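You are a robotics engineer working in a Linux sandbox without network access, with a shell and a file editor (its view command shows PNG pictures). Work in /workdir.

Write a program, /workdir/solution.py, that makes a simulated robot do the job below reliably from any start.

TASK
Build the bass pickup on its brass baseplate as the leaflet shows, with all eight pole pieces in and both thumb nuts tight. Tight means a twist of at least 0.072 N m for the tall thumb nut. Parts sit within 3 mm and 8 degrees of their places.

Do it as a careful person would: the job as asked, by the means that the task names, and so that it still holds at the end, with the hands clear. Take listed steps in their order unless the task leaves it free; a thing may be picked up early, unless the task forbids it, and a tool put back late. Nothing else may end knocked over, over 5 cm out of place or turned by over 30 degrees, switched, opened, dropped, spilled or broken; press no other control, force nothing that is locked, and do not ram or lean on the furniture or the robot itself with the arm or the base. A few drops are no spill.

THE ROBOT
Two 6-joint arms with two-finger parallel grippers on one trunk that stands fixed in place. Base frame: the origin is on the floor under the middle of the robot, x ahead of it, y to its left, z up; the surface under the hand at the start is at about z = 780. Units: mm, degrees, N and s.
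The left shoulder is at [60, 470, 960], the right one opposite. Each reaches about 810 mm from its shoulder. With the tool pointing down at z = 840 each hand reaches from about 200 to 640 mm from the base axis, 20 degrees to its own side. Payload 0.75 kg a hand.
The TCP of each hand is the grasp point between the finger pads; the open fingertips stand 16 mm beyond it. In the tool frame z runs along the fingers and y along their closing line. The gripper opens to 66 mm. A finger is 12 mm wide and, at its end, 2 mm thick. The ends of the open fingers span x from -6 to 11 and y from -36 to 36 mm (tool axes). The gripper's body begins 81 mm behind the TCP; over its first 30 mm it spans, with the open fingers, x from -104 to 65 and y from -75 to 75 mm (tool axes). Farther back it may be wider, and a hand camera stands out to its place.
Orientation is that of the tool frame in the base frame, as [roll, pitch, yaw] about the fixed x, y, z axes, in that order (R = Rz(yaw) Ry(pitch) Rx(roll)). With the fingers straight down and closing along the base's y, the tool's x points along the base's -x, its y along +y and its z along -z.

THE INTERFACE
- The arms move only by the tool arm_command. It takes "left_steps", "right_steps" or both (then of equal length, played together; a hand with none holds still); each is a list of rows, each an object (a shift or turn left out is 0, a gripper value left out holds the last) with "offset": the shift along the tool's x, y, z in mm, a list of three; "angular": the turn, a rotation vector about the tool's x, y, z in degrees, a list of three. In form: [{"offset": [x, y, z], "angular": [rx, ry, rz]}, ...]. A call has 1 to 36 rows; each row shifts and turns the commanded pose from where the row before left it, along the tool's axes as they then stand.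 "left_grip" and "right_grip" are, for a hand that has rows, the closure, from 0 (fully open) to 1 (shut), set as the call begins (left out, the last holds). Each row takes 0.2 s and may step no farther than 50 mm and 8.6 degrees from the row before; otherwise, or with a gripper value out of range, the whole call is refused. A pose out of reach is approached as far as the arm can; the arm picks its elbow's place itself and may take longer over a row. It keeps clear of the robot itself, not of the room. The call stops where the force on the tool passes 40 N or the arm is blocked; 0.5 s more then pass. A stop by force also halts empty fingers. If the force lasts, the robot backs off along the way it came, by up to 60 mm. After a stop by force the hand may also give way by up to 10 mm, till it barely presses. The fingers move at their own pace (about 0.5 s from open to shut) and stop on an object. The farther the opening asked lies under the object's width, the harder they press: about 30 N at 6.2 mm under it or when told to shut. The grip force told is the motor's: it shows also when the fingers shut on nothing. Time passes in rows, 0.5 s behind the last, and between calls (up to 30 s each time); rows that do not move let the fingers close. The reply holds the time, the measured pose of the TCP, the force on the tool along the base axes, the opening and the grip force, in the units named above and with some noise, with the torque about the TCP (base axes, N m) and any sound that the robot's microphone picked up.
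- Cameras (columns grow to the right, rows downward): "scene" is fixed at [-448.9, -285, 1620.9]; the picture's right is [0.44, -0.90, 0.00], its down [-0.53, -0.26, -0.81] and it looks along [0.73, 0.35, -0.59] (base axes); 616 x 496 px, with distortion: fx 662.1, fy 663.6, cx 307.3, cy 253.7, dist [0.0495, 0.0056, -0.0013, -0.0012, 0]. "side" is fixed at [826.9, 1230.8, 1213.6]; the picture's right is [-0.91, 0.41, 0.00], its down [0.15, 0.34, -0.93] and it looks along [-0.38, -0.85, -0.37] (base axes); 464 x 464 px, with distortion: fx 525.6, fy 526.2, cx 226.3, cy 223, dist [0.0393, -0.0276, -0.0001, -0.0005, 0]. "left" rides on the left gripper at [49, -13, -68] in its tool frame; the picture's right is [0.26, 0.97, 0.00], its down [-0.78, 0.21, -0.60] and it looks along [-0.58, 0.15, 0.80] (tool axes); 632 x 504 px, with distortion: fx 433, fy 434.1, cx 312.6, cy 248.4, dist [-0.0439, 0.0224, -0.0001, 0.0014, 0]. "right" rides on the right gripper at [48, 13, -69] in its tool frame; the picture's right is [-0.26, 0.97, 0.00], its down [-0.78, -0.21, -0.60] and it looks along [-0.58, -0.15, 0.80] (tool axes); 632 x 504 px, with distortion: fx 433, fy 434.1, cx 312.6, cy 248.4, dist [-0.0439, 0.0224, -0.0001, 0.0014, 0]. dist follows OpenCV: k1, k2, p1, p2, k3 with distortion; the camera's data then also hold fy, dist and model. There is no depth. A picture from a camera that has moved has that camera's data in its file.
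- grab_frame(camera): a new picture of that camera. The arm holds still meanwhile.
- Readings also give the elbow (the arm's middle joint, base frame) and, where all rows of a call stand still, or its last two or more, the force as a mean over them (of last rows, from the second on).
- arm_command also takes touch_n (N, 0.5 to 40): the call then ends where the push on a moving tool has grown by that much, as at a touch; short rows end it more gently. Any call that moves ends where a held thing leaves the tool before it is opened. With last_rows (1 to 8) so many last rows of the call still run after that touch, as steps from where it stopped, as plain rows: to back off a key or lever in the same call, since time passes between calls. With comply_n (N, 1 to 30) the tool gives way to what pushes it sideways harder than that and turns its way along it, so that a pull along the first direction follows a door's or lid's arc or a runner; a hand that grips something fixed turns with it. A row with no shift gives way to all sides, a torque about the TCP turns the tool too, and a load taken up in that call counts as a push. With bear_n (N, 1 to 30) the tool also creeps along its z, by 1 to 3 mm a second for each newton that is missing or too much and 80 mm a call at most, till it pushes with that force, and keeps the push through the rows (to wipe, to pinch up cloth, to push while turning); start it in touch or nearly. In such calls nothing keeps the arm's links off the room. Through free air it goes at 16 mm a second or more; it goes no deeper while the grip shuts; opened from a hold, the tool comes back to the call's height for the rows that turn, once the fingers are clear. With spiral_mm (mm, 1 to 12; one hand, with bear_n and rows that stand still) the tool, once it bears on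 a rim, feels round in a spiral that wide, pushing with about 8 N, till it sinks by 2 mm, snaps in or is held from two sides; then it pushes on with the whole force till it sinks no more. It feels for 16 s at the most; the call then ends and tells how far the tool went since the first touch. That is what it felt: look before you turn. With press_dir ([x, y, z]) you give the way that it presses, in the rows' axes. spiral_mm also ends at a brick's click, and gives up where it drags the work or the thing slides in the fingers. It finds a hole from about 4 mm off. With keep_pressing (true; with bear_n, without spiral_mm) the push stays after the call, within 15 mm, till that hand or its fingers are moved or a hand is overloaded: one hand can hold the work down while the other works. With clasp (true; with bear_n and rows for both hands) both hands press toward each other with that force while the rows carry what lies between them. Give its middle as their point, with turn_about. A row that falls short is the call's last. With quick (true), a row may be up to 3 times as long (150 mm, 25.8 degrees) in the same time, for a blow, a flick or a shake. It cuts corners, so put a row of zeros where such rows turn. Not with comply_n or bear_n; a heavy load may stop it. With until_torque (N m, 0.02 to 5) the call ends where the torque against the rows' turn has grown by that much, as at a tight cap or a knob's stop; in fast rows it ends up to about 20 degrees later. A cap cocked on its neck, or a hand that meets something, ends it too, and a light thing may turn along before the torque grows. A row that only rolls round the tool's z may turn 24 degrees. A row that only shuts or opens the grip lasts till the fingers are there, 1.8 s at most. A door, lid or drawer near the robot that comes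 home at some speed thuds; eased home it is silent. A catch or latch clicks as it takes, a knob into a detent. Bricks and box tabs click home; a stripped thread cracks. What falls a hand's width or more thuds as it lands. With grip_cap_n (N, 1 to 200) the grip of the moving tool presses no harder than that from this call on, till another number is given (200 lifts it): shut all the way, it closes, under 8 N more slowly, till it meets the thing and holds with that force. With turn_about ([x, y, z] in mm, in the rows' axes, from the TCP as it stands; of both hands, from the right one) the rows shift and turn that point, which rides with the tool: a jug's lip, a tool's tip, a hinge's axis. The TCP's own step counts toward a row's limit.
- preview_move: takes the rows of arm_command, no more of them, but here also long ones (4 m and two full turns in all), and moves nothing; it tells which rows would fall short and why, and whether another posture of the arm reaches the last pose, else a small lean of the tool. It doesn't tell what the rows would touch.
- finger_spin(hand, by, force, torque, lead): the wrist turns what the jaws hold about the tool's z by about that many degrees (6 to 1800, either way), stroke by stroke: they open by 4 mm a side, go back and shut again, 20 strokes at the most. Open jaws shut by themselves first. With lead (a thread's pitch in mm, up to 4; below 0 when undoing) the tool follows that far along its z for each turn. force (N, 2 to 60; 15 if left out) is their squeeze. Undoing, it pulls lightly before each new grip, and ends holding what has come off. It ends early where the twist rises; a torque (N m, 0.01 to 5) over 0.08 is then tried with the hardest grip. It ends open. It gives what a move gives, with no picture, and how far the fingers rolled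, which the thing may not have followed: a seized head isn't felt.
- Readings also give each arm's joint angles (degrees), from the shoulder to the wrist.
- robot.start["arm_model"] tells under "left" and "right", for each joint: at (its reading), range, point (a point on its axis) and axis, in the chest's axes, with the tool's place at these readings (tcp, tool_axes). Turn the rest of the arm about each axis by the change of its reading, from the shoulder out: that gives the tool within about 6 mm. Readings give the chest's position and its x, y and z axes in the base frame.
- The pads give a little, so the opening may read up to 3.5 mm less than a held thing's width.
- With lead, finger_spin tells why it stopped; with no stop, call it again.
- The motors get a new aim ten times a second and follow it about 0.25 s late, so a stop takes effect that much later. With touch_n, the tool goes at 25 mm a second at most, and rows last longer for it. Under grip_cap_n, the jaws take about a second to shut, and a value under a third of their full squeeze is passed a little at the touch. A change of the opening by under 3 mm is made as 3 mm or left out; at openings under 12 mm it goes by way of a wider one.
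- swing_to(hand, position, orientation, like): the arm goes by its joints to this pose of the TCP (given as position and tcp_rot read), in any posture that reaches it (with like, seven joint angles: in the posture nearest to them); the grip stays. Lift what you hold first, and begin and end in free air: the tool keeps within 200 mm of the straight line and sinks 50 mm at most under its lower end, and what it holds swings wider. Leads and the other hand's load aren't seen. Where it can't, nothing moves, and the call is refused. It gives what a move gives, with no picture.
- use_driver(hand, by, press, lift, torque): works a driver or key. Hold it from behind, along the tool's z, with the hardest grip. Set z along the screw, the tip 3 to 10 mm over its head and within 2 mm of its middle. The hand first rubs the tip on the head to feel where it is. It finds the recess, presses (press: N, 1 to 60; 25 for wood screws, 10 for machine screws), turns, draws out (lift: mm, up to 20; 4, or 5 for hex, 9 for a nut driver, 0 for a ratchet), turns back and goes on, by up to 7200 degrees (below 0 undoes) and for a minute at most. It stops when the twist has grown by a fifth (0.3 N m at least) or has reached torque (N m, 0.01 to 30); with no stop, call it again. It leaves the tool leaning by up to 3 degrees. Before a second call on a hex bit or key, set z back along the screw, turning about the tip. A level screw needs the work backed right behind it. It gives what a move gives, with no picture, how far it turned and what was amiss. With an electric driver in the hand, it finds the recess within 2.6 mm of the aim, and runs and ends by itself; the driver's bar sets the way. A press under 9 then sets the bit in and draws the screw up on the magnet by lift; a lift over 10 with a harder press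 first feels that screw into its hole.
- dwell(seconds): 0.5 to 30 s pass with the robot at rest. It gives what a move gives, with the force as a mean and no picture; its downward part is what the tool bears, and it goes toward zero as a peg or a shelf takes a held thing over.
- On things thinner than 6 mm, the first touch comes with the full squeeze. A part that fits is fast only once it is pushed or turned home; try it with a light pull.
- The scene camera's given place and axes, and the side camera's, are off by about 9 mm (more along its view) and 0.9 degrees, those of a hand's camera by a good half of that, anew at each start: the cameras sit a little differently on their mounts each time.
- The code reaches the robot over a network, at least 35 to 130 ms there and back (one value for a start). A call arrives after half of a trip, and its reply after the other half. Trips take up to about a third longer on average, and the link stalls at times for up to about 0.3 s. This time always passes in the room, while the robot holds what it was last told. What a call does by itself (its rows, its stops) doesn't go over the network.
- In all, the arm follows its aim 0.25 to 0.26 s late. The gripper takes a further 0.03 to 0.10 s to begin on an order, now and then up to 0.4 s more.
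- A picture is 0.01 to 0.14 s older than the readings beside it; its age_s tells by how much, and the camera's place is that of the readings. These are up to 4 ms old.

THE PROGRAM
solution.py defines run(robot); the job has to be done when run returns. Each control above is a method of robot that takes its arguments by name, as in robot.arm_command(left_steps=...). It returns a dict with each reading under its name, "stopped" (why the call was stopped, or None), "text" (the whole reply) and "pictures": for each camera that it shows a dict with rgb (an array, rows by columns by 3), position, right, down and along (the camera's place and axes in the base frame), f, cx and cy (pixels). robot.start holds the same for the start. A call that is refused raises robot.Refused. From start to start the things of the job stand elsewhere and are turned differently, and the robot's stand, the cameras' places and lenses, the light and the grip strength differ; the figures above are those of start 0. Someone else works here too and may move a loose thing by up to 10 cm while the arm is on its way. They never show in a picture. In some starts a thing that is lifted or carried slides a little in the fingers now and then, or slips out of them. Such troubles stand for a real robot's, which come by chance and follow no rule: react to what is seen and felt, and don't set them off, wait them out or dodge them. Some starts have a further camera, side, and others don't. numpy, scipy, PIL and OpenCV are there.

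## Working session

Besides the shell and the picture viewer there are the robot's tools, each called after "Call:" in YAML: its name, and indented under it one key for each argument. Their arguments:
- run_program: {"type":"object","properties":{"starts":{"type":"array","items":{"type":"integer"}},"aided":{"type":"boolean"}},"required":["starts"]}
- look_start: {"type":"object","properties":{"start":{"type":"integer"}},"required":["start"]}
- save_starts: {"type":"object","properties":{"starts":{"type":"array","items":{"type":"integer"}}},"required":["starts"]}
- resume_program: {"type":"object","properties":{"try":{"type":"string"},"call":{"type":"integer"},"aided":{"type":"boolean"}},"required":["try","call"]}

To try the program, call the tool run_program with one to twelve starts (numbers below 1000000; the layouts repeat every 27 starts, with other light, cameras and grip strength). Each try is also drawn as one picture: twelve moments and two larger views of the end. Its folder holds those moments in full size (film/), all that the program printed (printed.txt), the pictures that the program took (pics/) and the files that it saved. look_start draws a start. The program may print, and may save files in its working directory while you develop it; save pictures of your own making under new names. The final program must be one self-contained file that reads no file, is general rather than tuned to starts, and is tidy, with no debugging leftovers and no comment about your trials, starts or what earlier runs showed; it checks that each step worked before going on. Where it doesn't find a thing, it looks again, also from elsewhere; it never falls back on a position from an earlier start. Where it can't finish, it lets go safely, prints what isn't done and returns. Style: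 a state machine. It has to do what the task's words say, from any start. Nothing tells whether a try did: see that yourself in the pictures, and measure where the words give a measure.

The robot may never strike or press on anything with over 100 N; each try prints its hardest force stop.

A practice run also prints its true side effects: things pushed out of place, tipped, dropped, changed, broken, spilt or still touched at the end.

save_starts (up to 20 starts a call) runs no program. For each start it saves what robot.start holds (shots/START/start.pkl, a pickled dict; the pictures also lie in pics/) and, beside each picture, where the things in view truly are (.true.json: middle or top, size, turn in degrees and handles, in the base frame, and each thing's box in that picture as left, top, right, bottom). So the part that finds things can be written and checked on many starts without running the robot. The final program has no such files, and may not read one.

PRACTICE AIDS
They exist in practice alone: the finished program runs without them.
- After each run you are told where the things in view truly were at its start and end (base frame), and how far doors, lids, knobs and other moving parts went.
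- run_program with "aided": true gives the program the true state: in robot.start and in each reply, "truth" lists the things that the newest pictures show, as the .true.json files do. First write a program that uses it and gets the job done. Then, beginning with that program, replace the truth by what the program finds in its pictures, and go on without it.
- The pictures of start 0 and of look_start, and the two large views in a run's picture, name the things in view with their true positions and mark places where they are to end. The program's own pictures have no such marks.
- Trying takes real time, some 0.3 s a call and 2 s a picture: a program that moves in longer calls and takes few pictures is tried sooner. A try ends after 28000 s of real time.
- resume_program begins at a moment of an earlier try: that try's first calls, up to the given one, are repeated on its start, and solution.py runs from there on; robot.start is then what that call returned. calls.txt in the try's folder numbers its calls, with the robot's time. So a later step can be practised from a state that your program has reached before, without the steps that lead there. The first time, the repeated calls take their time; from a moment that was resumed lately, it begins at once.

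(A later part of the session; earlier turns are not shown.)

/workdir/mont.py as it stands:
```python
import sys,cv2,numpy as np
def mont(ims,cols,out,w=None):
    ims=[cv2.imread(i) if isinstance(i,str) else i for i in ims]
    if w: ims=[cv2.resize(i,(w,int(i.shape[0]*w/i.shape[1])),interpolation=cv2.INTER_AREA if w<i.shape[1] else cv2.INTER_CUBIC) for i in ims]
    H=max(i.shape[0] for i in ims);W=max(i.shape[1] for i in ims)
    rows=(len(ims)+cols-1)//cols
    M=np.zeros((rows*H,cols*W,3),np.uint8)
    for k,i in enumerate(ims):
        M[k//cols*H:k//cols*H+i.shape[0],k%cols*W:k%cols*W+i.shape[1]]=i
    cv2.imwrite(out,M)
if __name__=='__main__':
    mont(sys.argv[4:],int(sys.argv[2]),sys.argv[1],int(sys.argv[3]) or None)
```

```bash
cd /workdir && cat src/4_arm.py; cat dev/dbg.py; cat dev/x8.py; cat build.sh
```

```text
# ---------------------------------------------------------------- arms

ELBOW, FOREARM, TOOL = np.array([59.55, 0.0, 300.0]), 300.0, 199.7
LOWEST, HIGHEST = np.array([-150, -95, 27, -165, 12, -170]), np.array([150, 66, 170, 165, 121, 170])
DOWN = np.diag([-1.0, 1.0, -1.0])

# The joints' softness: masses (kg) at elbow, wrist and tool; degrees of sag and of play, fixed and per N m.
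MASSES = np.array([0.819, 0.828, 0.343])
SAG, PLAY, PLAY_UNDER_LOAD = np.array([[0, 0.165, 0.11, 1.1, 0.85, 0], [0.2, 0, 0, 0.13, 0.17, 0.17], [0, 0.115, 0.11, 0, 0, 0]])

# What calibration finds, and how large it usually is: the joints' zeros, the place of the
# shoulder relative to the bench, the place of the camera on the hand.
ERROR_SIZES = np.array([0.7, 0.7, 0.7, 2, 2, 2, 20, 20, 4, 0.4, 0.4, 0.7, 3.5, 3.5, 3.5, 0.8, 0.8, 0.8])
UNMODELLED = np.diag(np.repeat([0.25, 0.06], 3) ** 2)

# The least that waist, shoulder and elbow must turn (degrees per mm of a run-up) for friction to hold steady.
LEAST_RATES = np.array([0.028, 0.03, 0.07])
STILL, ROLL = np.zeros(6), np.eye(6)[5]


def links(q):
    """Elbow, wrist and tool pose in the shoulder's frame."""
    upper = turn(Z, q[..., 0]) @ turn(Y, q[..., 1])
    fore = upper @ turn(Y, q[..., 2] - 90)
    hand = fore @ turn(X, q[..., 3]) @ turn(Y, q[..., 4]) @ turn(X, q[..., 5]) @ turn(Y, 90)
    elbow = upper @ ELBOW
    wrist = elbow + FOREARM * fore[..., 0]
    return elbow, wrist, pose(hand, wrist + TOOL * hand[..., 2])


def forward(q):
    return links(q)[2]


def backward(T):
    """Joint angles for tool poses in the shoulder's frame, elbow up; nan where there are none."""
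    x, y, z = np.moveaxis(T[..., :3, 3] - TOOL * T[..., :3, 2], -1, 0)
    upper, bend, span = np.linalg.norm(ELBOW), np.arctan2(ELBOW[0], ELBOW[2]), np.sqrt(x * x + y * y + z * z)
    with np.errstate(invalid="ignore"):
        rise = np.arctan2(z, np.hypot(x, y)) + np.arccos((upper ** 2 + span ** 2 - FOREARM ** 2) / (2 * upper * span))
        fold = np.arccos((span ** 2 - upper ** 2 - FOREARM ** 2) / (2 * upper * FOREARM))
    waist, shoulder, elbow = np.degrees([np.arctan2(y, x), np.pi / 2 - rise - bend, fold + bend])
    M = turn(Y, 90 - shoulder - elbow) @ turn(Z, -waist) @ T[..., :3, :3] @ turn(Y, -90)
    wrist = np.degrees([np.arctan2(M[..., 1, 0], -M[..., 2, 0]), np.arccos(np.clip(M[..., 0, 0], -1, 1)),
                        np.arctan2(M[..., 0, 1], M[..., 0, 2])])
    return np.stack([waist, shoulder, elbow, *wrist], -1)


def within_limits(q, margin=0.0):
    return ((q >= LOWEST + margin) & (q <= HIGHEST - margin)).all(-1)


def line(A, B, n):
    """n poses evenly spaced from A to B."""
    return np.array([nudge(A, part * difference(A, B)) for part in np.linspace(0, 1, n)])


def slopes(poses, x):
    """How the poses made by a function of x change with each element of x."""
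    here = poses(x)
    return np.stack([difference(here, poses(x + step)) for step in 1e-3 * np.eye(len(x))], -1) * 1e3


def lag(q, ways):
    """How far weight and friction leave the joints from their commands when they move these ways (1, 0 or -1)."""
    elbow, wrist, tool = links(np.vstack([q, q + 0.01 * np.eye(6)]))
    energy = np.c_[elbow[:, 2], wrist[:, 2], tool[:, 2, 3]] @ MASSES * 9.81e-3
    torque = (energy[0] - energy[1:]) / np.radians(0.01)
    return SAG * torque - ways * (PLAY + PLAY_UNDER_LOAD * np.abs(torque))


class Arm:
    """One arm: its calibration against the bench, and moves that allow for its joints' friction."""

    def __init__(self, robot, hand, origin):
        self.robot, self.hand = robot, hand
        self.side = {"left": -1, "right": 1}[hand]
        self.signs = np.array([self.side, 1, 1, self.side, 1, self.side])
        self.shoulder = shift(60, -470 * self.side, 960)
        self.anchor, self.engaged = shift(*-origin) @ self.shoulder, np.eye(3)
        along = unit(np.array([-48, -12.8 * self.side, 66.8]))
        right = unit(np.cross(along, Z))
        self.nominal_mount = pose(np.c_[right, np.cross(along, right), along], (48, 12.8 * self.side, -69.1))
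        self.errors, self.covariance, self.sightings = np.zeros(18), np.diag(ERROR_SIZES ** 2), []
        self.trim, self.first_view = np.eye(4), View(robot.start["pictures"][hand])
        self.read(robot.start)
        self.lose_aim()

    def read(self, reply):
        """Takes the joint angles from a reply, refined by the tool pose that it tells."""
        def reading(name):
            return np.array(reply[f"{self.hand}_{name}"], float)

        q = reading("joint angles")[[0, 1, 3, 4, 5, 6]] * self.signs
        told = pose(Rotation.from_euler("xyz", reading("tcp_rot"), degrees=True).as_matrix(), reading("position"))
        weights = np.repeat([0.3, 0.9], 3)
        system = np.vstack([slopes(forward, q) * weights[:, None], np.eye(6)])
        miss = np.r_[difference(self.shoulder @ forward(q), told) * weights, np.zeros(6)]
        self.q = q + np.linalg.lstsq(system, miss, rcond=None)[0]
        self.gap, self.reply = float(reading("finger_gap")), reply

    # Where the arm truly is.

    def base(self, errors=None):
        errors = self.errors if errors is None else errors
        return nudge(self.anchor, errors[6:12])

    @property
    def mount(self):
        return nudge(self.nominal_mount, self.errors[12:])

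    def tool(self, q=None):
        return self.trim @ self.base() @ forward((self.q if q is None else q) + self.errors[:6])

    def joints(self, T):
        return backward(inverse(self.trim @ self.base()) @ T) - self.errors[:6]

    def cameras(self, q, errors):
        """Poses of the camera in the bench frame or, where q is nan, on the tool."""
        tools = self.base(errors) @ forward(np.nan_to_num(q) + errors[:6])
        return np.where(np.isnan(q[..., :1, None]), np.eye(4), tools) @ nudge(self.nominal_mount, errors[12:])

    def doubt(self, q, slack):
        """Covariance of the camera's pose, if the board may have slid by about slack."""
        J = slopes(lambda errors: self.cameras(q, errors), self.errors)
        slid = slack * slopes(lambda x: nudge(np.eye(4), x * [1, 1, 0, 0, 0, 0.15]) @ self.cameras(q, self.errors), np.zeros(6))
        return J @ self.covariance @ J.T + slid @ slid.T + UNMODELLED

    def calibrate(self):
        q, seen, weights = map(np.array, zip(*self.sightings))
        prior = np.diag(ERROR_SIZES ** -2.0)
        for damping in (1e-4, 0.01, 0.05):
            miss, J = difference(self.cameras(q, self.errors), seen), slopes(lambda e: self.cameras(q, e), self.errors)
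            trust = 1 / (1 + damping * np.einsum("ni,nij,nj->n", miss, weights, miss))
            weighted = np.swapaxes(J, 1, 2) @ weights * trust[:, None, None]
            self.covariance = np.linalg.inv(prior + (weighted @ J).sum(0))
            self.errors = self.errors + self.covariance @ ((weighted @ miss[..., None]).sum(0)[:, 0] - prior @ self.errors)

    def locate(self, view, shape, others=(), slack=0.0):
        """Sets a view's pose from the calibration and a fixed shape that it shows; gives the sighting, if any."""
        view.T, view.mount, doubt = self.cameras(view.q, self.errors), self.mount, self.doubt(view.q, slack)
        margin = 1 + 2 * np.sqrt(self.covariance.diagonal()[12:15].max())
        trace = view.trace(shape, np.eye(4), others, margin=margin)
        view.share = 0
        if len(trace) < 20:
            return None
        levers = view.leverage(trace, view.eye)
        reach = 3 * np.sqrt(((levers @ doubt) * levers).sum(1).mean())
        guesses = [np.eye(4)] + (bench_guesses(view, 2 * int(min(reach, 100) / 2 + 5)) if reach > 9 and shape is BENCH else [])
        reaches = [r for r in (16, 10, 6) if r < 1.5 * reach] + [4, 2.5, 2]
        prior = np.linalg.inv(doubt)
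        fit = max((fit_pose([view], shape, T, prior, reaches, others, np.eye(4), view.eye, margin) for T in guesses),
                  key=lambda f: f.merit)
        view.share = fit.met / (fit.seen + 5)
        if fit.share < 0.5 or fit.met < 20:
            return None
        expected, view.T = view.T, inverse(fit.T) @ view.T
        information = fit.information + 1e-3 * prior
        alone = nudge(view.T, np.linalg.solve(information, prior @ difference(expected, view.T)))
        return view.q, alone, np.linalg.inv(np.linalg.inv(information) + UNMODELLED)

    def foresee(self, q):
        """A view with the pose that the camera would have at these joint angles, the fingers open."""
        view = copy.copy(self.first_view)
        view.T, view.mount, view.fingers = self.cameras(q, self.errors), self.mount, OPEN_FINGERS
        return view

    def picture(self):
        view = View(self.robot.grab_frame(camera=self.hand)["pictures"][self.hand])
        view.q, view.arm, view.fingers = self.q, self, finger_hulls(self.gap)
        return view

    def learn(self, view, sighting):
        """Improves the calibration by a sighting, and trims it to agree with this latest view."""
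        if sighting:
            self.sightings.append(sighting)
            self.calibrate()
        view.mount, self.trim = self.mount, view.T @ inverse(self.cameras(self.q, self.errors))
        note("view", view, sighting is not None)  #dev

    def slide(self, motion):
        """Allows for a motion of the room relative to the board."""
        self.anchor = motion @ self.anchor
        self.sightings = [(q, seen if np.isnan(q[0]) else motion @ seen, weight) for q, seen, weight in self.sightings]

    def find_fingers(self, views):
        """Learns where the camera is on the hand from pictures that all show the open fingers."""
        view = copy.copy(views[0])
        view.image = np.percentile([v.image for v in views], 70, axis=0).astype(np.float32)
        view.q, view.fingers = np.full(6, np.nan), []
        sighting = self.locate(view, finger_shape(FULL_GAP))
        if sighting:
            self.sightings.append(sighting)
            self.calibrate()
        return sighting is not None

    # Moves. The aim is the commanded pose in the shoulder's frame; it is only guessed after a stop or a push.

    def lose_aim(self):
        self.aim, self.guessed = forward(self.q), True

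    def take_aim(self):
        """If the aim is only guessed, tells the arm to stay where it is. This is done in free air."""
        if self.guessed:
            self.aim = forward(self.q - lag(self.q, STILL))
            T = self.shoulder @ self.aim
            self.read(self.robot.swing_to(hand=self.hand, position=T[:3, 3].tolist(),
                                          orientation=Rotation.from_matrix(T[:3, :3]).as_euler("xyz", degrees=True).tolist(),
                                          like=np.insert(backward(self.aim) * self.signs, 2, 0).tolist()))
            self.guessed = False

    def steps_to(self, aims):
        """The rows that lead through commanded poses, one for each or more where they lie far apart."""
        reached, steps = self.aim, []
        for aim in aims:
            step = difference(reached, aim)
            for goal in line(reached, aim, int(max(np.linalg.norm(step[:3]) / 48, np.linalg.norm(step[3:]) / 8.4)) + 2)[1:]:
                step = difference(np.eye(4), inverse(reached) @ goal)
                steps.append(np.r_[step[:3].round(1), step[3:].round(2)])
                reached = reached @ nudge(np.eye(4), steps[-1])
        return steps

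    def play(self, steps, gap=None, **options):
        """Plays rows. Tells whether they all ran."""
        if gap is not None:
            options[f"{self.hand}_grip"] = float(np.clip(1 - gap / FULL_GAP, 0, 1))
        for some in (steps[first:first + 36] for first in range(0, len(steps), 36)):
            rows = [{"offset": step[:3].tolist(), "angular": step[3:].tolist()} for step in some]
            self.read(self.robot.arm_command(**{f"{self.hand}_steps": rows}, **options))
            for step in some:
                self.aim = self.aim @ nudge(np.eye(4), step)
            short = any("out of reach" in name for name in self.reply) or np.linalg.norm((self.aim - forward(self.q))[:3, 3]) > 40
            if self.reply["stopped"] or short or "bear_n" in options:
                self.lose_aim()
                return not (self.reply["stopped"] or short)
        note("sent", self)  #dev
        return True

    def send(self, aims, **options):
        if not self.play(self.steps_to(aims), **options):
            raise Setback(f"the {self.hand} arm was stopped: {self.reply['stopped'] or 'it fell short'}")

    def follow(self, path, pace=40.0, **options):
        """Goes through closely spaced joint angles at about pace mm a row, easing in and out."""
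        behind = np.nan_to_num(self.q - backward(self.aim))
        poses = forward(path)
        steps = difference(poses[:-1], poses[1:])
        lengths = np.maximum(np.linalg.norm(steps[:, :3], axis=1) / pace, np.linalg.norm(steps[:, 3:], axis=1) / min(7.8, pace / 2))
        gone = np.r_[0, np.cumsum(lengths + 1e-6)]
        strides = np.r_[0.5, np.ones(int(np.ceil(max(gone[-1] - 1.3, 0)))), 0.55, 0.25]
        knots = np.stack([np.interp(np.cumsum(strides) / strides.sum() * gone[-1], gone, column) for column in path.T], 1)
        ways, before, commands = np.zeros(6), self.q, []
        for knot in knots:
            moving = np.abs(knot - before) > 0.03
            ways, before = np.where(moving, np.sign(knot - before), ways), np.where(moving, knot, before)
            if not commands:
                commands.append(self.q - 0.8 * lag(self.q, ways) - 0.2 * behind)
            commands.append(knot - lag(knot, ways))
        self.send(forward(np.array(commands)), **options)
        note("move", self, path[-1], ways, pace)  #dev

    def through(self, poses, pace=12.0, **options):
        """Goes from pose to pose in straight lines."""
        corners = [self.tool(), *poses]
        path = self.joints(np.vstack([corners[:1]] + [line(a, b, 7)[1:] for a, b in zip(corners, corners[1:])]))
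        if not np.isfinite(path).all():
            raise Setback(f"the {self.hand} arm cannot reach along its way")
        self.follow(path, pace, **options)

    def glide(self, shifts):
        """Shifts the aim by each of these vectors (bench axes, from where it is) without turning it."""
        self.send(pose(self.aim[:3, :3], self.aim[:3, 3] + np.array(shifts) @ self.base()[:3, :3]))

    def misses(self, T, points):
        """From where points of the tool are to where they are at pose T."""
        return carry(T, points) - carry(self.tool(), points)

    def station(self, T, point):
        """Joint angles that bring a point of the tool to its place at pose T. The wrist, which has least play, takes the sideways miss."""
        tool, miss = self.tool(), self.misses(T, point[None])[0]
        wrist, here = carry(tool, np.array([-TOOL * Z, point]))
        R = aligning(unit(here - wrist), unit(here + miss * [1, 1, 0] - wrist))
        return self.joints(pose(R, wrist - R @ wrist + miss[2] * Z) @ tool)

    def engage(self, T, way, side):
        """Chooses which way the big joints are to turn on a run-up along way, and gives its slanted direction."""
        q = self.joints(T)
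        levers = self.base()[:3, :3] @ (links(q + 0.01 * np.eye(6)[:3])[1] - links(q)[1]).T * 100
        signs = np.array(list(itertools.product((-1, 1), repeat=3)))
        leads = (signs * np.maximum(signs * np.linalg.solve(levers, way), LEAST_RATES)) @ levers.T
        leads /= np.maximum(leads @ way, 0.1)[:, None]
        best = (np.linalg.norm(leads - way, axis=1) + 0.3 * (leads - way) @ unit(side)).argmin()
        self.engaged = levers * signs[best]
        return leads[best]

    def advance(self, T, way, points=PINCH[None]):
        """Makes and gives a short step along way to pose T, in which no big joint has to turn back."""
        weights = np.eye(3) - 0.6 * np.outer(way, way)
        step = self.engaged @ nnls(weights @ self.engaged, weights @ self.misses(T, points).mean(0))[0]
        self.glide([step])
        return step

    def home(self, T, way, tolerance, side, points=PINCH[None], tries=4):
        """Brings points of the tool to where they are at pose T, coming along way and, if free to, a little from side.

        The joints follow small corrections only while they keep turning the same way, so these are
        made during a run-up. That is repeated if it ends too far off.
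        """
        if not within_limits(self.joints(T), -2):
            raise Setback(f"the {self.hand} arm cannot reach its goal")
        self.take_aim()
        lead, handle, bias = self.engage(T, way, side), shift(*points.mean(0)), np.zeros(6)
        for attempt in range(tries):
            stages = [shift(*-back * lead) @ T for back in (21, 14, 7.5, 4.5, 2, 0)]
            self.through([nudge(stage @ handle, bias) @ inverse(handle) for stage in stages[:3]], 9)
            bias += 0.7 * difference(self.tool() @ handle, stages[2] @ handle)
            for stage in stages[3:]:
                self.advance(stage, way, points)
            off = np.linalg.norm(np.cross(self.misses(T, points), way), axis=1).max()
            note("home", self, T, way, points, lead, off)  #dev
            if self.misses(T, points).mean(0) @ way > 4.5:
                raise Setback(f"something is in the way of the {self.hand} hand")
            if off < tolerance * (1 + attempt / 4):
                break

    def rise(self, height, way=Z):
        self.through([shift(*height * way) @ self.tool()])

    def feel(self, width):
        """Presses down and feels round for a hole."""
        self.play([STILL, STILL], bear_n=6, spiral_mm=width, press_dir=(-self.tool()[2, :3]).round(3).tolist())

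    def grip(self, gap):
        self.send([self.aim], gap=gap)

    def roll(self, degrees, pace, gap, aims=(), **options):
        """Sets the jaws, moves to the aims and rolls the tool about its axis at pace degrees a row."""
        n = 1 + int(abs(degrees) / pace)
        return self.play([STILL, *self.steps_to(aims), *[ROLL * round(degrees / n, 2)] * n], gap, **options)

    def twist(self, degrees):
        """Rolls the tool a little and gives the torque that then resists."""
        self.play([ROLL * degrees, STILL, STILL])
        return -np.dot(self.reply[f"{self.hand}_wrist_torque"], self.tool()[:3, 2])

# ---- dev overlay
import pickle, time, traceback, base64, zlib, io
np.set_printoptions(suppress=True, linewidth=220, precision=2)
LOG, TEXT, CALLS, T0, NOW = [], [], [0], time.time(), [0.0]
STARTS = {(384.5, 402.7, 1034.2): 0, (378.2, 174.0, 998.7): 1, (350.3, 408.3, 1103.3): 2, (335.7, 108.7, 998.5): 3, (364.7, 328.1, 1092.6): 4, (324.1, 264.6, 1128.6): 5, (322.2, 144.9, 1061.2): 6, (353.6, 363.4, 1064.6): 7, (273.5, 93.0, 1068.0): 8, (340.4, 92.3, 998.2): 9, (369.9, 193.3, 1027.2): 10, (369.8, 192.9, 998.6): 11, (325.0, 262.9, 1124.5): 12, (322.1, 145.0, 1037.5): 13, (345.3, 360.6, 1105.2): 14, (332.9, 346.5, 1104.3): 15, (260.5, 126.4, 1096.5): 16, (333.5, 115.8, 1024.0): 17, (316.3, 371.0, 1071.1): 18, (328.1, 131.0, 1047.3): 19, (308.6, 324.4, 1125.9): 20, (325.8, 135.7, 998.8): 21, (270.8, 101.2, 1075.1): 22, (332.8, 118.7, 1038.8): 23, (276.9, 84.1, 1080.5): 24, (395.6, 290.2, 1080.4): 25, (340.4, 241.7, 1067.8): 26, (367.2, 464.7, 1025.6): 27, (262.8, 120.3, 1071.3): 28, (360.5, 420.3, 1045.3): 29, (343.3, 79.2, 997.9): 30, (334.5, 250.0, 1079.1): 31, (413.6, 329.3, 1035.9): 32, (322.1, 144.5, 998.6): 33, (384.5, 372.3, 1073.9): 34, (339.6, 94.4, 997.6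): 35, (326.0, 135.6, 998.8): 36, (322.0, 145.2, 998.8): 37, (324.7, 138.5, 998.5): 38, (414.2, 355.7, 1077.4): 39}
def which(robot): return min(STARTS.items(), key=lambda kv: np.linalg.norm(np.array(kv[0]) - robot.start["left_position"]))[1]
class Counted:
    def __init__(self, robot): self._r, self.start, self.Refused = robot, robot.start, robot.Refused
    def __getattr__(self, name):
        def call(**kw):
            r = getattr(self._r, name)(**kw); CALLS[0] += 1; NOW[0] = r.get("time_s", NOW[0])
            if r.get("truth") and name == "grab_frame": LOG.append(("truth", CALLS[0], r["truth"]))
            if name not in ("arm_command", "grab_frame", "swing_to") or r.get("stopped") or "sound" in r.get("text", "") or "out of reach" in r.get("text", "") or set(kw) & {"bear_n", "until_torque", "touch_n"}:
                say(name, {k: v for k, v in kw.items() if "steps" not in k}, "->", " | ".join(l for l in r["text"].splitlines() if not l.startswith(("left_", "right_", "chest", "time_s", "truth")))[:500])
            return r
        return call
def say(*a):
    TEXT.append(f"[{CALLS[0]}] {NOW[0]:.0f}s " + " ".join(map(str, a)))
def slim(view):
    return dict(call=view.call, hand=view.arm.hand, T=view.T, mount=view.mount, q=view.q, gap=view.gap, focal=view.focal, centre=view.centre, lens=view.lens)
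def force(arm):
    r, h = arm.reply, arm.hand
    return f"F{np.array(r[h + '_wrist_force'])} gap {arm.gap} g {r[h + '_grip_force']}"
def truths(job, name, near=None):
    t = next((t[2] for t in LOG[::-1] if t[0] == "truth"), [])
    c = [(np.array(x["centre"]) - job.origin, x["yaw"], x["tilt"]) for x in t if name in x["name"]]
    return min(c, key=lambda c: np.linalg.norm(c[0] - near), default=None) if near is not None else c
def note(what, *a):
    if what == "view":
        v = a[0]; v.call, v.gap = CALLS[0], v.arm.gap
        LOG.append(("view", CALLS[0], slim(v)))
        say(f"view {v.arm.hand} ok={a[1]} share={getattr(v,'share',-1):.2f} trim={difference(v.arm.cameras(v.q, v.arm.errors), v.T)}")
    elif what == "state":
        job, state = a; name, t = state.__name__, job.transfer; JOB[:] = [job]
        say("==", name, *((t.part.kind.name, t.part.centre, t.arm.hand, "seat", t.seat, "makeshift" * t.makeshift, "lean %.0f" % angle(t.take.tool[:3, 2], -Z), "open %.1f/%.1f" % (t.take.width, t.take.opening), "cpu %.0f" % time.process_time()) if name == "approach" else ()))
        if name == "approach": LOG.append(("parts", CALLS[0], [(p.kind.name, p.T, p.seat) for p in job.parts], t.take.tool))
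        HOOK(job, name)
    elif what == "sent":
        arm = a[0]; LOG.append(("sent", CALLS[0], arm.hand, arm.aim, arm.q, arm.tool(), arm.gap, arm.reply[arm.hand + "_wrist_force"]))
    elif what == "move":
        arm, q, ways, pace = a; say(f"  move pace {pace} miss {difference(arm.tool(), arm.tool(q))}")
    elif what == "home":
        arm, T, way, points, lead, off = a; say("home", arm.misses(T, points).mean(0), difference(arm.tool(), T)[3:], "lead", lead - way, "off %.2f" % off)
    elif what == "keep":
        LOG.append((a[0], CALLS[0]) + a[1:])
    elif what == "stock":
        job = a[0]; say("stock", {k.name: n for k, n in job.missing().items() if n}); LOG.append(("stock", CALLS[0], [(p.kind.name, p.T, p.seat) for p in job.parts]))
    elif what == "held":
        name, before, fit, hand, arm = a; LOG.append(("held", CALLS[0], name, before, inverse(hand) @ fit.T))
        say("held", name, difference(shift(*PINCH), inverse(hand) @ fit.T @ inverse(before) @ shift(*PINCH)), f"{fit.share:.2f}/{fit.seen}", force(arm))
    elif what == "seen":
        part, found = a; LOG.append(("seen", CALLS[0], part.kind.name, part.T, found[0].T if found else part.T))
        say("seen", part.kind.name, part.centre, *((found[0].centre - part.centre, "%.0f deg" % np.linalg.norm(difference(part.T, part.kind.nearest(found[0].T, part.T))[3:]), f"{found[0].fit.share:.2f}/{found[0].fit.seen}") if found else ("NONE",)))
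    elif what == "seated":
        part, best, first = a; LOG.append(("seen", CALLS[0], part.kind.name, part.T, best.T))
        say("seated", part.kind.name, part.seat, difference(part.T, best.T), f"{best.share:.2f}/{best.seen} first {first.share:.2f}", "truth", truths(JOB[0], part.kind.name.split()[-1], part.centre))
    elif what == "put":
        t = a[0]; say("put seat", t.seat, t.target[:3, 3], "up", t.target[2, :3], "lean %.0f open %.1f drop %.1f" % (angle(t.put.tool[:3, 2], -Z), t.put.opening, t.put.drop))
    elif what == "stroke":
        job = a[0]; arm, middle, span = job.strokes
        say("stroke %.0f" % job.rolled(), "total %.0f" % job.nut.turned, arm.misses(middle @ pose(turn(Z, job.rolled() - span / 2)), AXLE[None])[0], force(arm), *["twist %.2f" % t for t in a[1:]], *(["truth", truths(job, "nut", job.nut.centre)] if LOG[-1][0] == "view" else []))
    elif what == "miss":
        say(a[0], a[1], force(a[2]))
    elif what in ("candidate", "states"):
        pass
    else:
        say(what, *a)
JOB = []
def HOOK(job, name): pass
_print = print
def print(*a):
    say("PRINT", *a); _print(f"[{CALLS[0]}]", *a)
def run(robot):
    try:
        experiment(Counted(robot))
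    except Exception:
        _print(traceback.format_exc()[-900:]); say(traceback.format_exc())
    pickle.dump(LOG, open("log.pkl", "wb")); open("log.txt", "w").write("\n".join(TEXT) + "\n")
    _print("calls", CALLS[0], "t %.0f" % NOW[0], "cpu %.0f" % time.process_time(), "wall %.0f" % (time.time() - T0))
def experiment(robot):
    Job(robot).run()
#!/bin/bash
# build.sh final | build.sh dev/experiment.py
cd /workdir
if [ "$1" = final ]; then cat src/*.py | grep -v '#dev$' > solution.py; else cat src/*.py dev/dbg.py "$@" > solution.py; fi
python -m py_compile solution.py && wc -l solution.py
```

```bash
cd /workdir && P=runs/027_start1012/pics; python mont.py v/a1012.png 4 420 $P/280_right.png $P/292_right.png $P/294_right.png $P/312_right.png $P/314_right.png $P/328_right.png $P/332_right.png $P/335_right.png $P/346_right.png $P/348_right.png $P/363_right.png $P/365_right.png $P/384_right.png $P/387_right.png $P/390_right.png $P/392_right.png; sed -n 259,367p runs/027_start1012/calls.txt | awk '{print $1":"$2":"substr($4,1,3)}' | tr '\n' ' '
```

```text
259:393.8:gra 260:396.1:arm 261:396.2:gra 262:398.1:arm 263:398.8:arm 264:399.6:arm 265:400.4:arm 266:402.6:arm 267:403.3:arm 268:404.1:arm 269:404.9:arm 270:406.9:arm 271:407.7:arm 272:408.5:arm 273:409.2:arm 274:410.0:arm 275:410.8:arm 276:411.6:arm 277:428.4:arm 278:428.4:gra 279:430.3:arm 280:430.3:gra 281:431.6:swi 282:433.4:arm 283:434.1:arm 284:434.9:arm 285:435.7:arm 286:437.7:arm 287:438.4:arm 288:439.2:arm 289:440.0:arm 290:440.8:arm 291:441.6:arm 292:442.3:arm 293:449.2:arm 294:449.3:gra 295:450.4:arm 296:452.4:arm 297:452.5:gra 298:460.1:swi 299:461.9:arm 300:461.9:gra 301:464.0:arm 302:464.8:arm 303:465.6:arm 304:466.4:arm 305:467.1:arm 306:467.9:arm 307:468.7:arm 308:469.5:arm 309:470.5:arm 310:472.4:arm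 311:472.5:gra 312:475.1:arm 313:475.2:gra 314:477.2:arm 315:478.0:arm 316:478.8:arm 317:479.6:arm 318:481.6:arm 319:482.4:arm 320:483.1:arm 321:483.9:arm 322:484.9:arm 323:485.6:arm 324:486.4:arm 325:503.3:arm 326:503.4:gra 327:505.5:arm 328:505.6:gra 329:506.6:swi 330:508.2:arm 331:509.0:arm 332:509.8:arm 333:510.5:arm 334:512.5:arm 335:513.3:arm 336:514.1:arm 337:514.8:arm 338:516.8:arm 339:517.6:arm 340:518.4:arm 341:519.1:arm 342:519.9:arm 343:520.7:arm 344:521.5:arm 345:538.6:arm 346:538.7:gra 347:539.9:arm 348:541.8:arm 349:541.9:gra 350:544.2:swi 351:548.3:arm 352:548.4:gra 353:556.2:arm 354:556.3:gra 355:560.5:arm 356:560.6:gra 357:567.1:arm 358:567.1:gra 359:571.0:arm 360:571.1:gra 361:574.8:arm 362:580.5:arm 363:580.5:gra 364:588.1:arm 365:588.1:gra 366:599.3:arm 367:599.4:gra 
```

View /workdir/v/a1012.png

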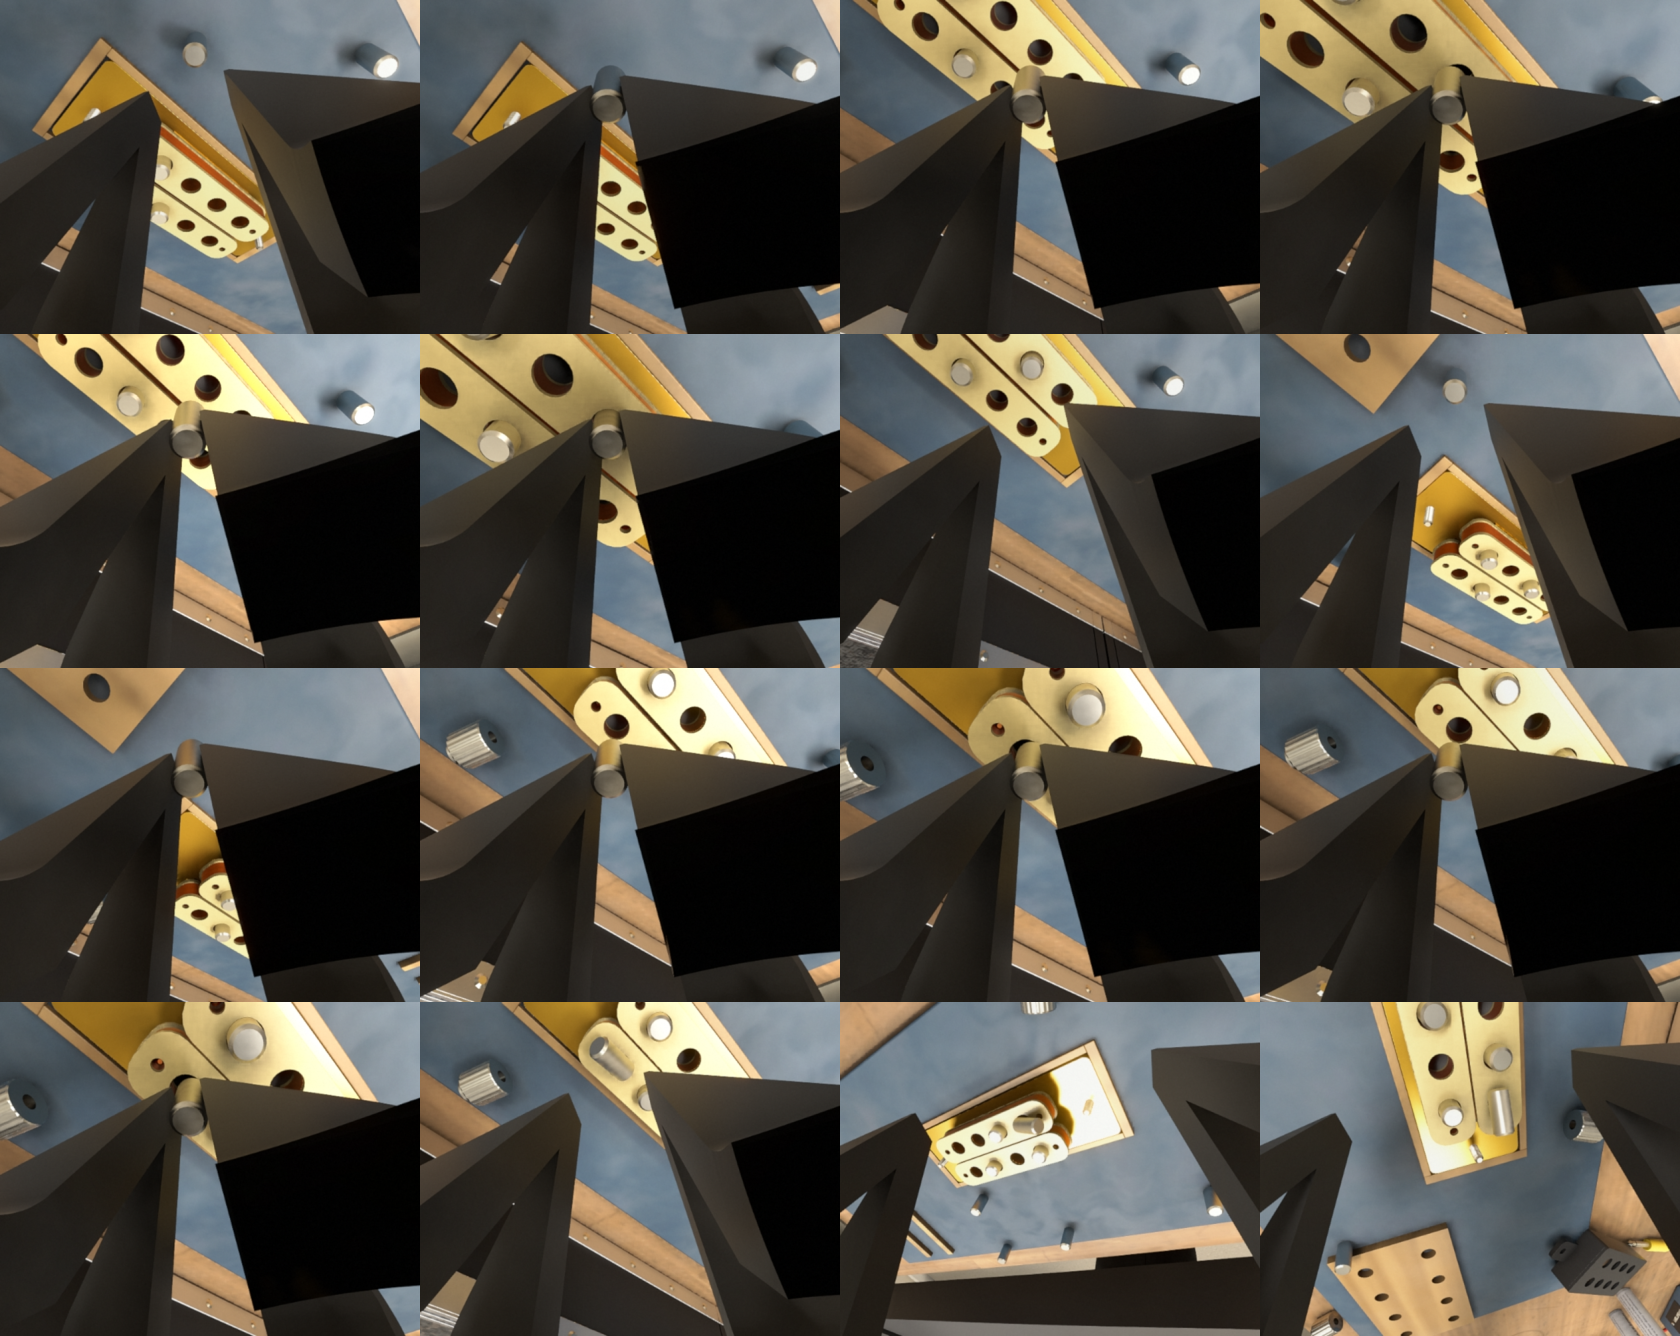

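```bash
cd /workdir && P=runs/027_start1012/pics; python - <<'E'
import cv2,sys
from mont import mont
P='runs/027_start1012/pics/'
ims=[]
for n in ['294_right','312_right','314_right','328_right','348_right','363_right','365_right','384_right']:
    im=cv2.imread(P+n+'.png'); ims.append(cv2.resize(im[40:240,180:400],None,fx=2,fy=2,interpolation=cv2.INTER_CUBIC))
mont(ims,4,'v/b1012.png')
mont([P+n+'.png' for n in ['394_right','397_right','399_right','402_left','404_left','407_left','556_left','573_right','584_right','587_right','613_right','615_right']],4,'v/c1012.png',420)
E
```

```text
(no output)
```

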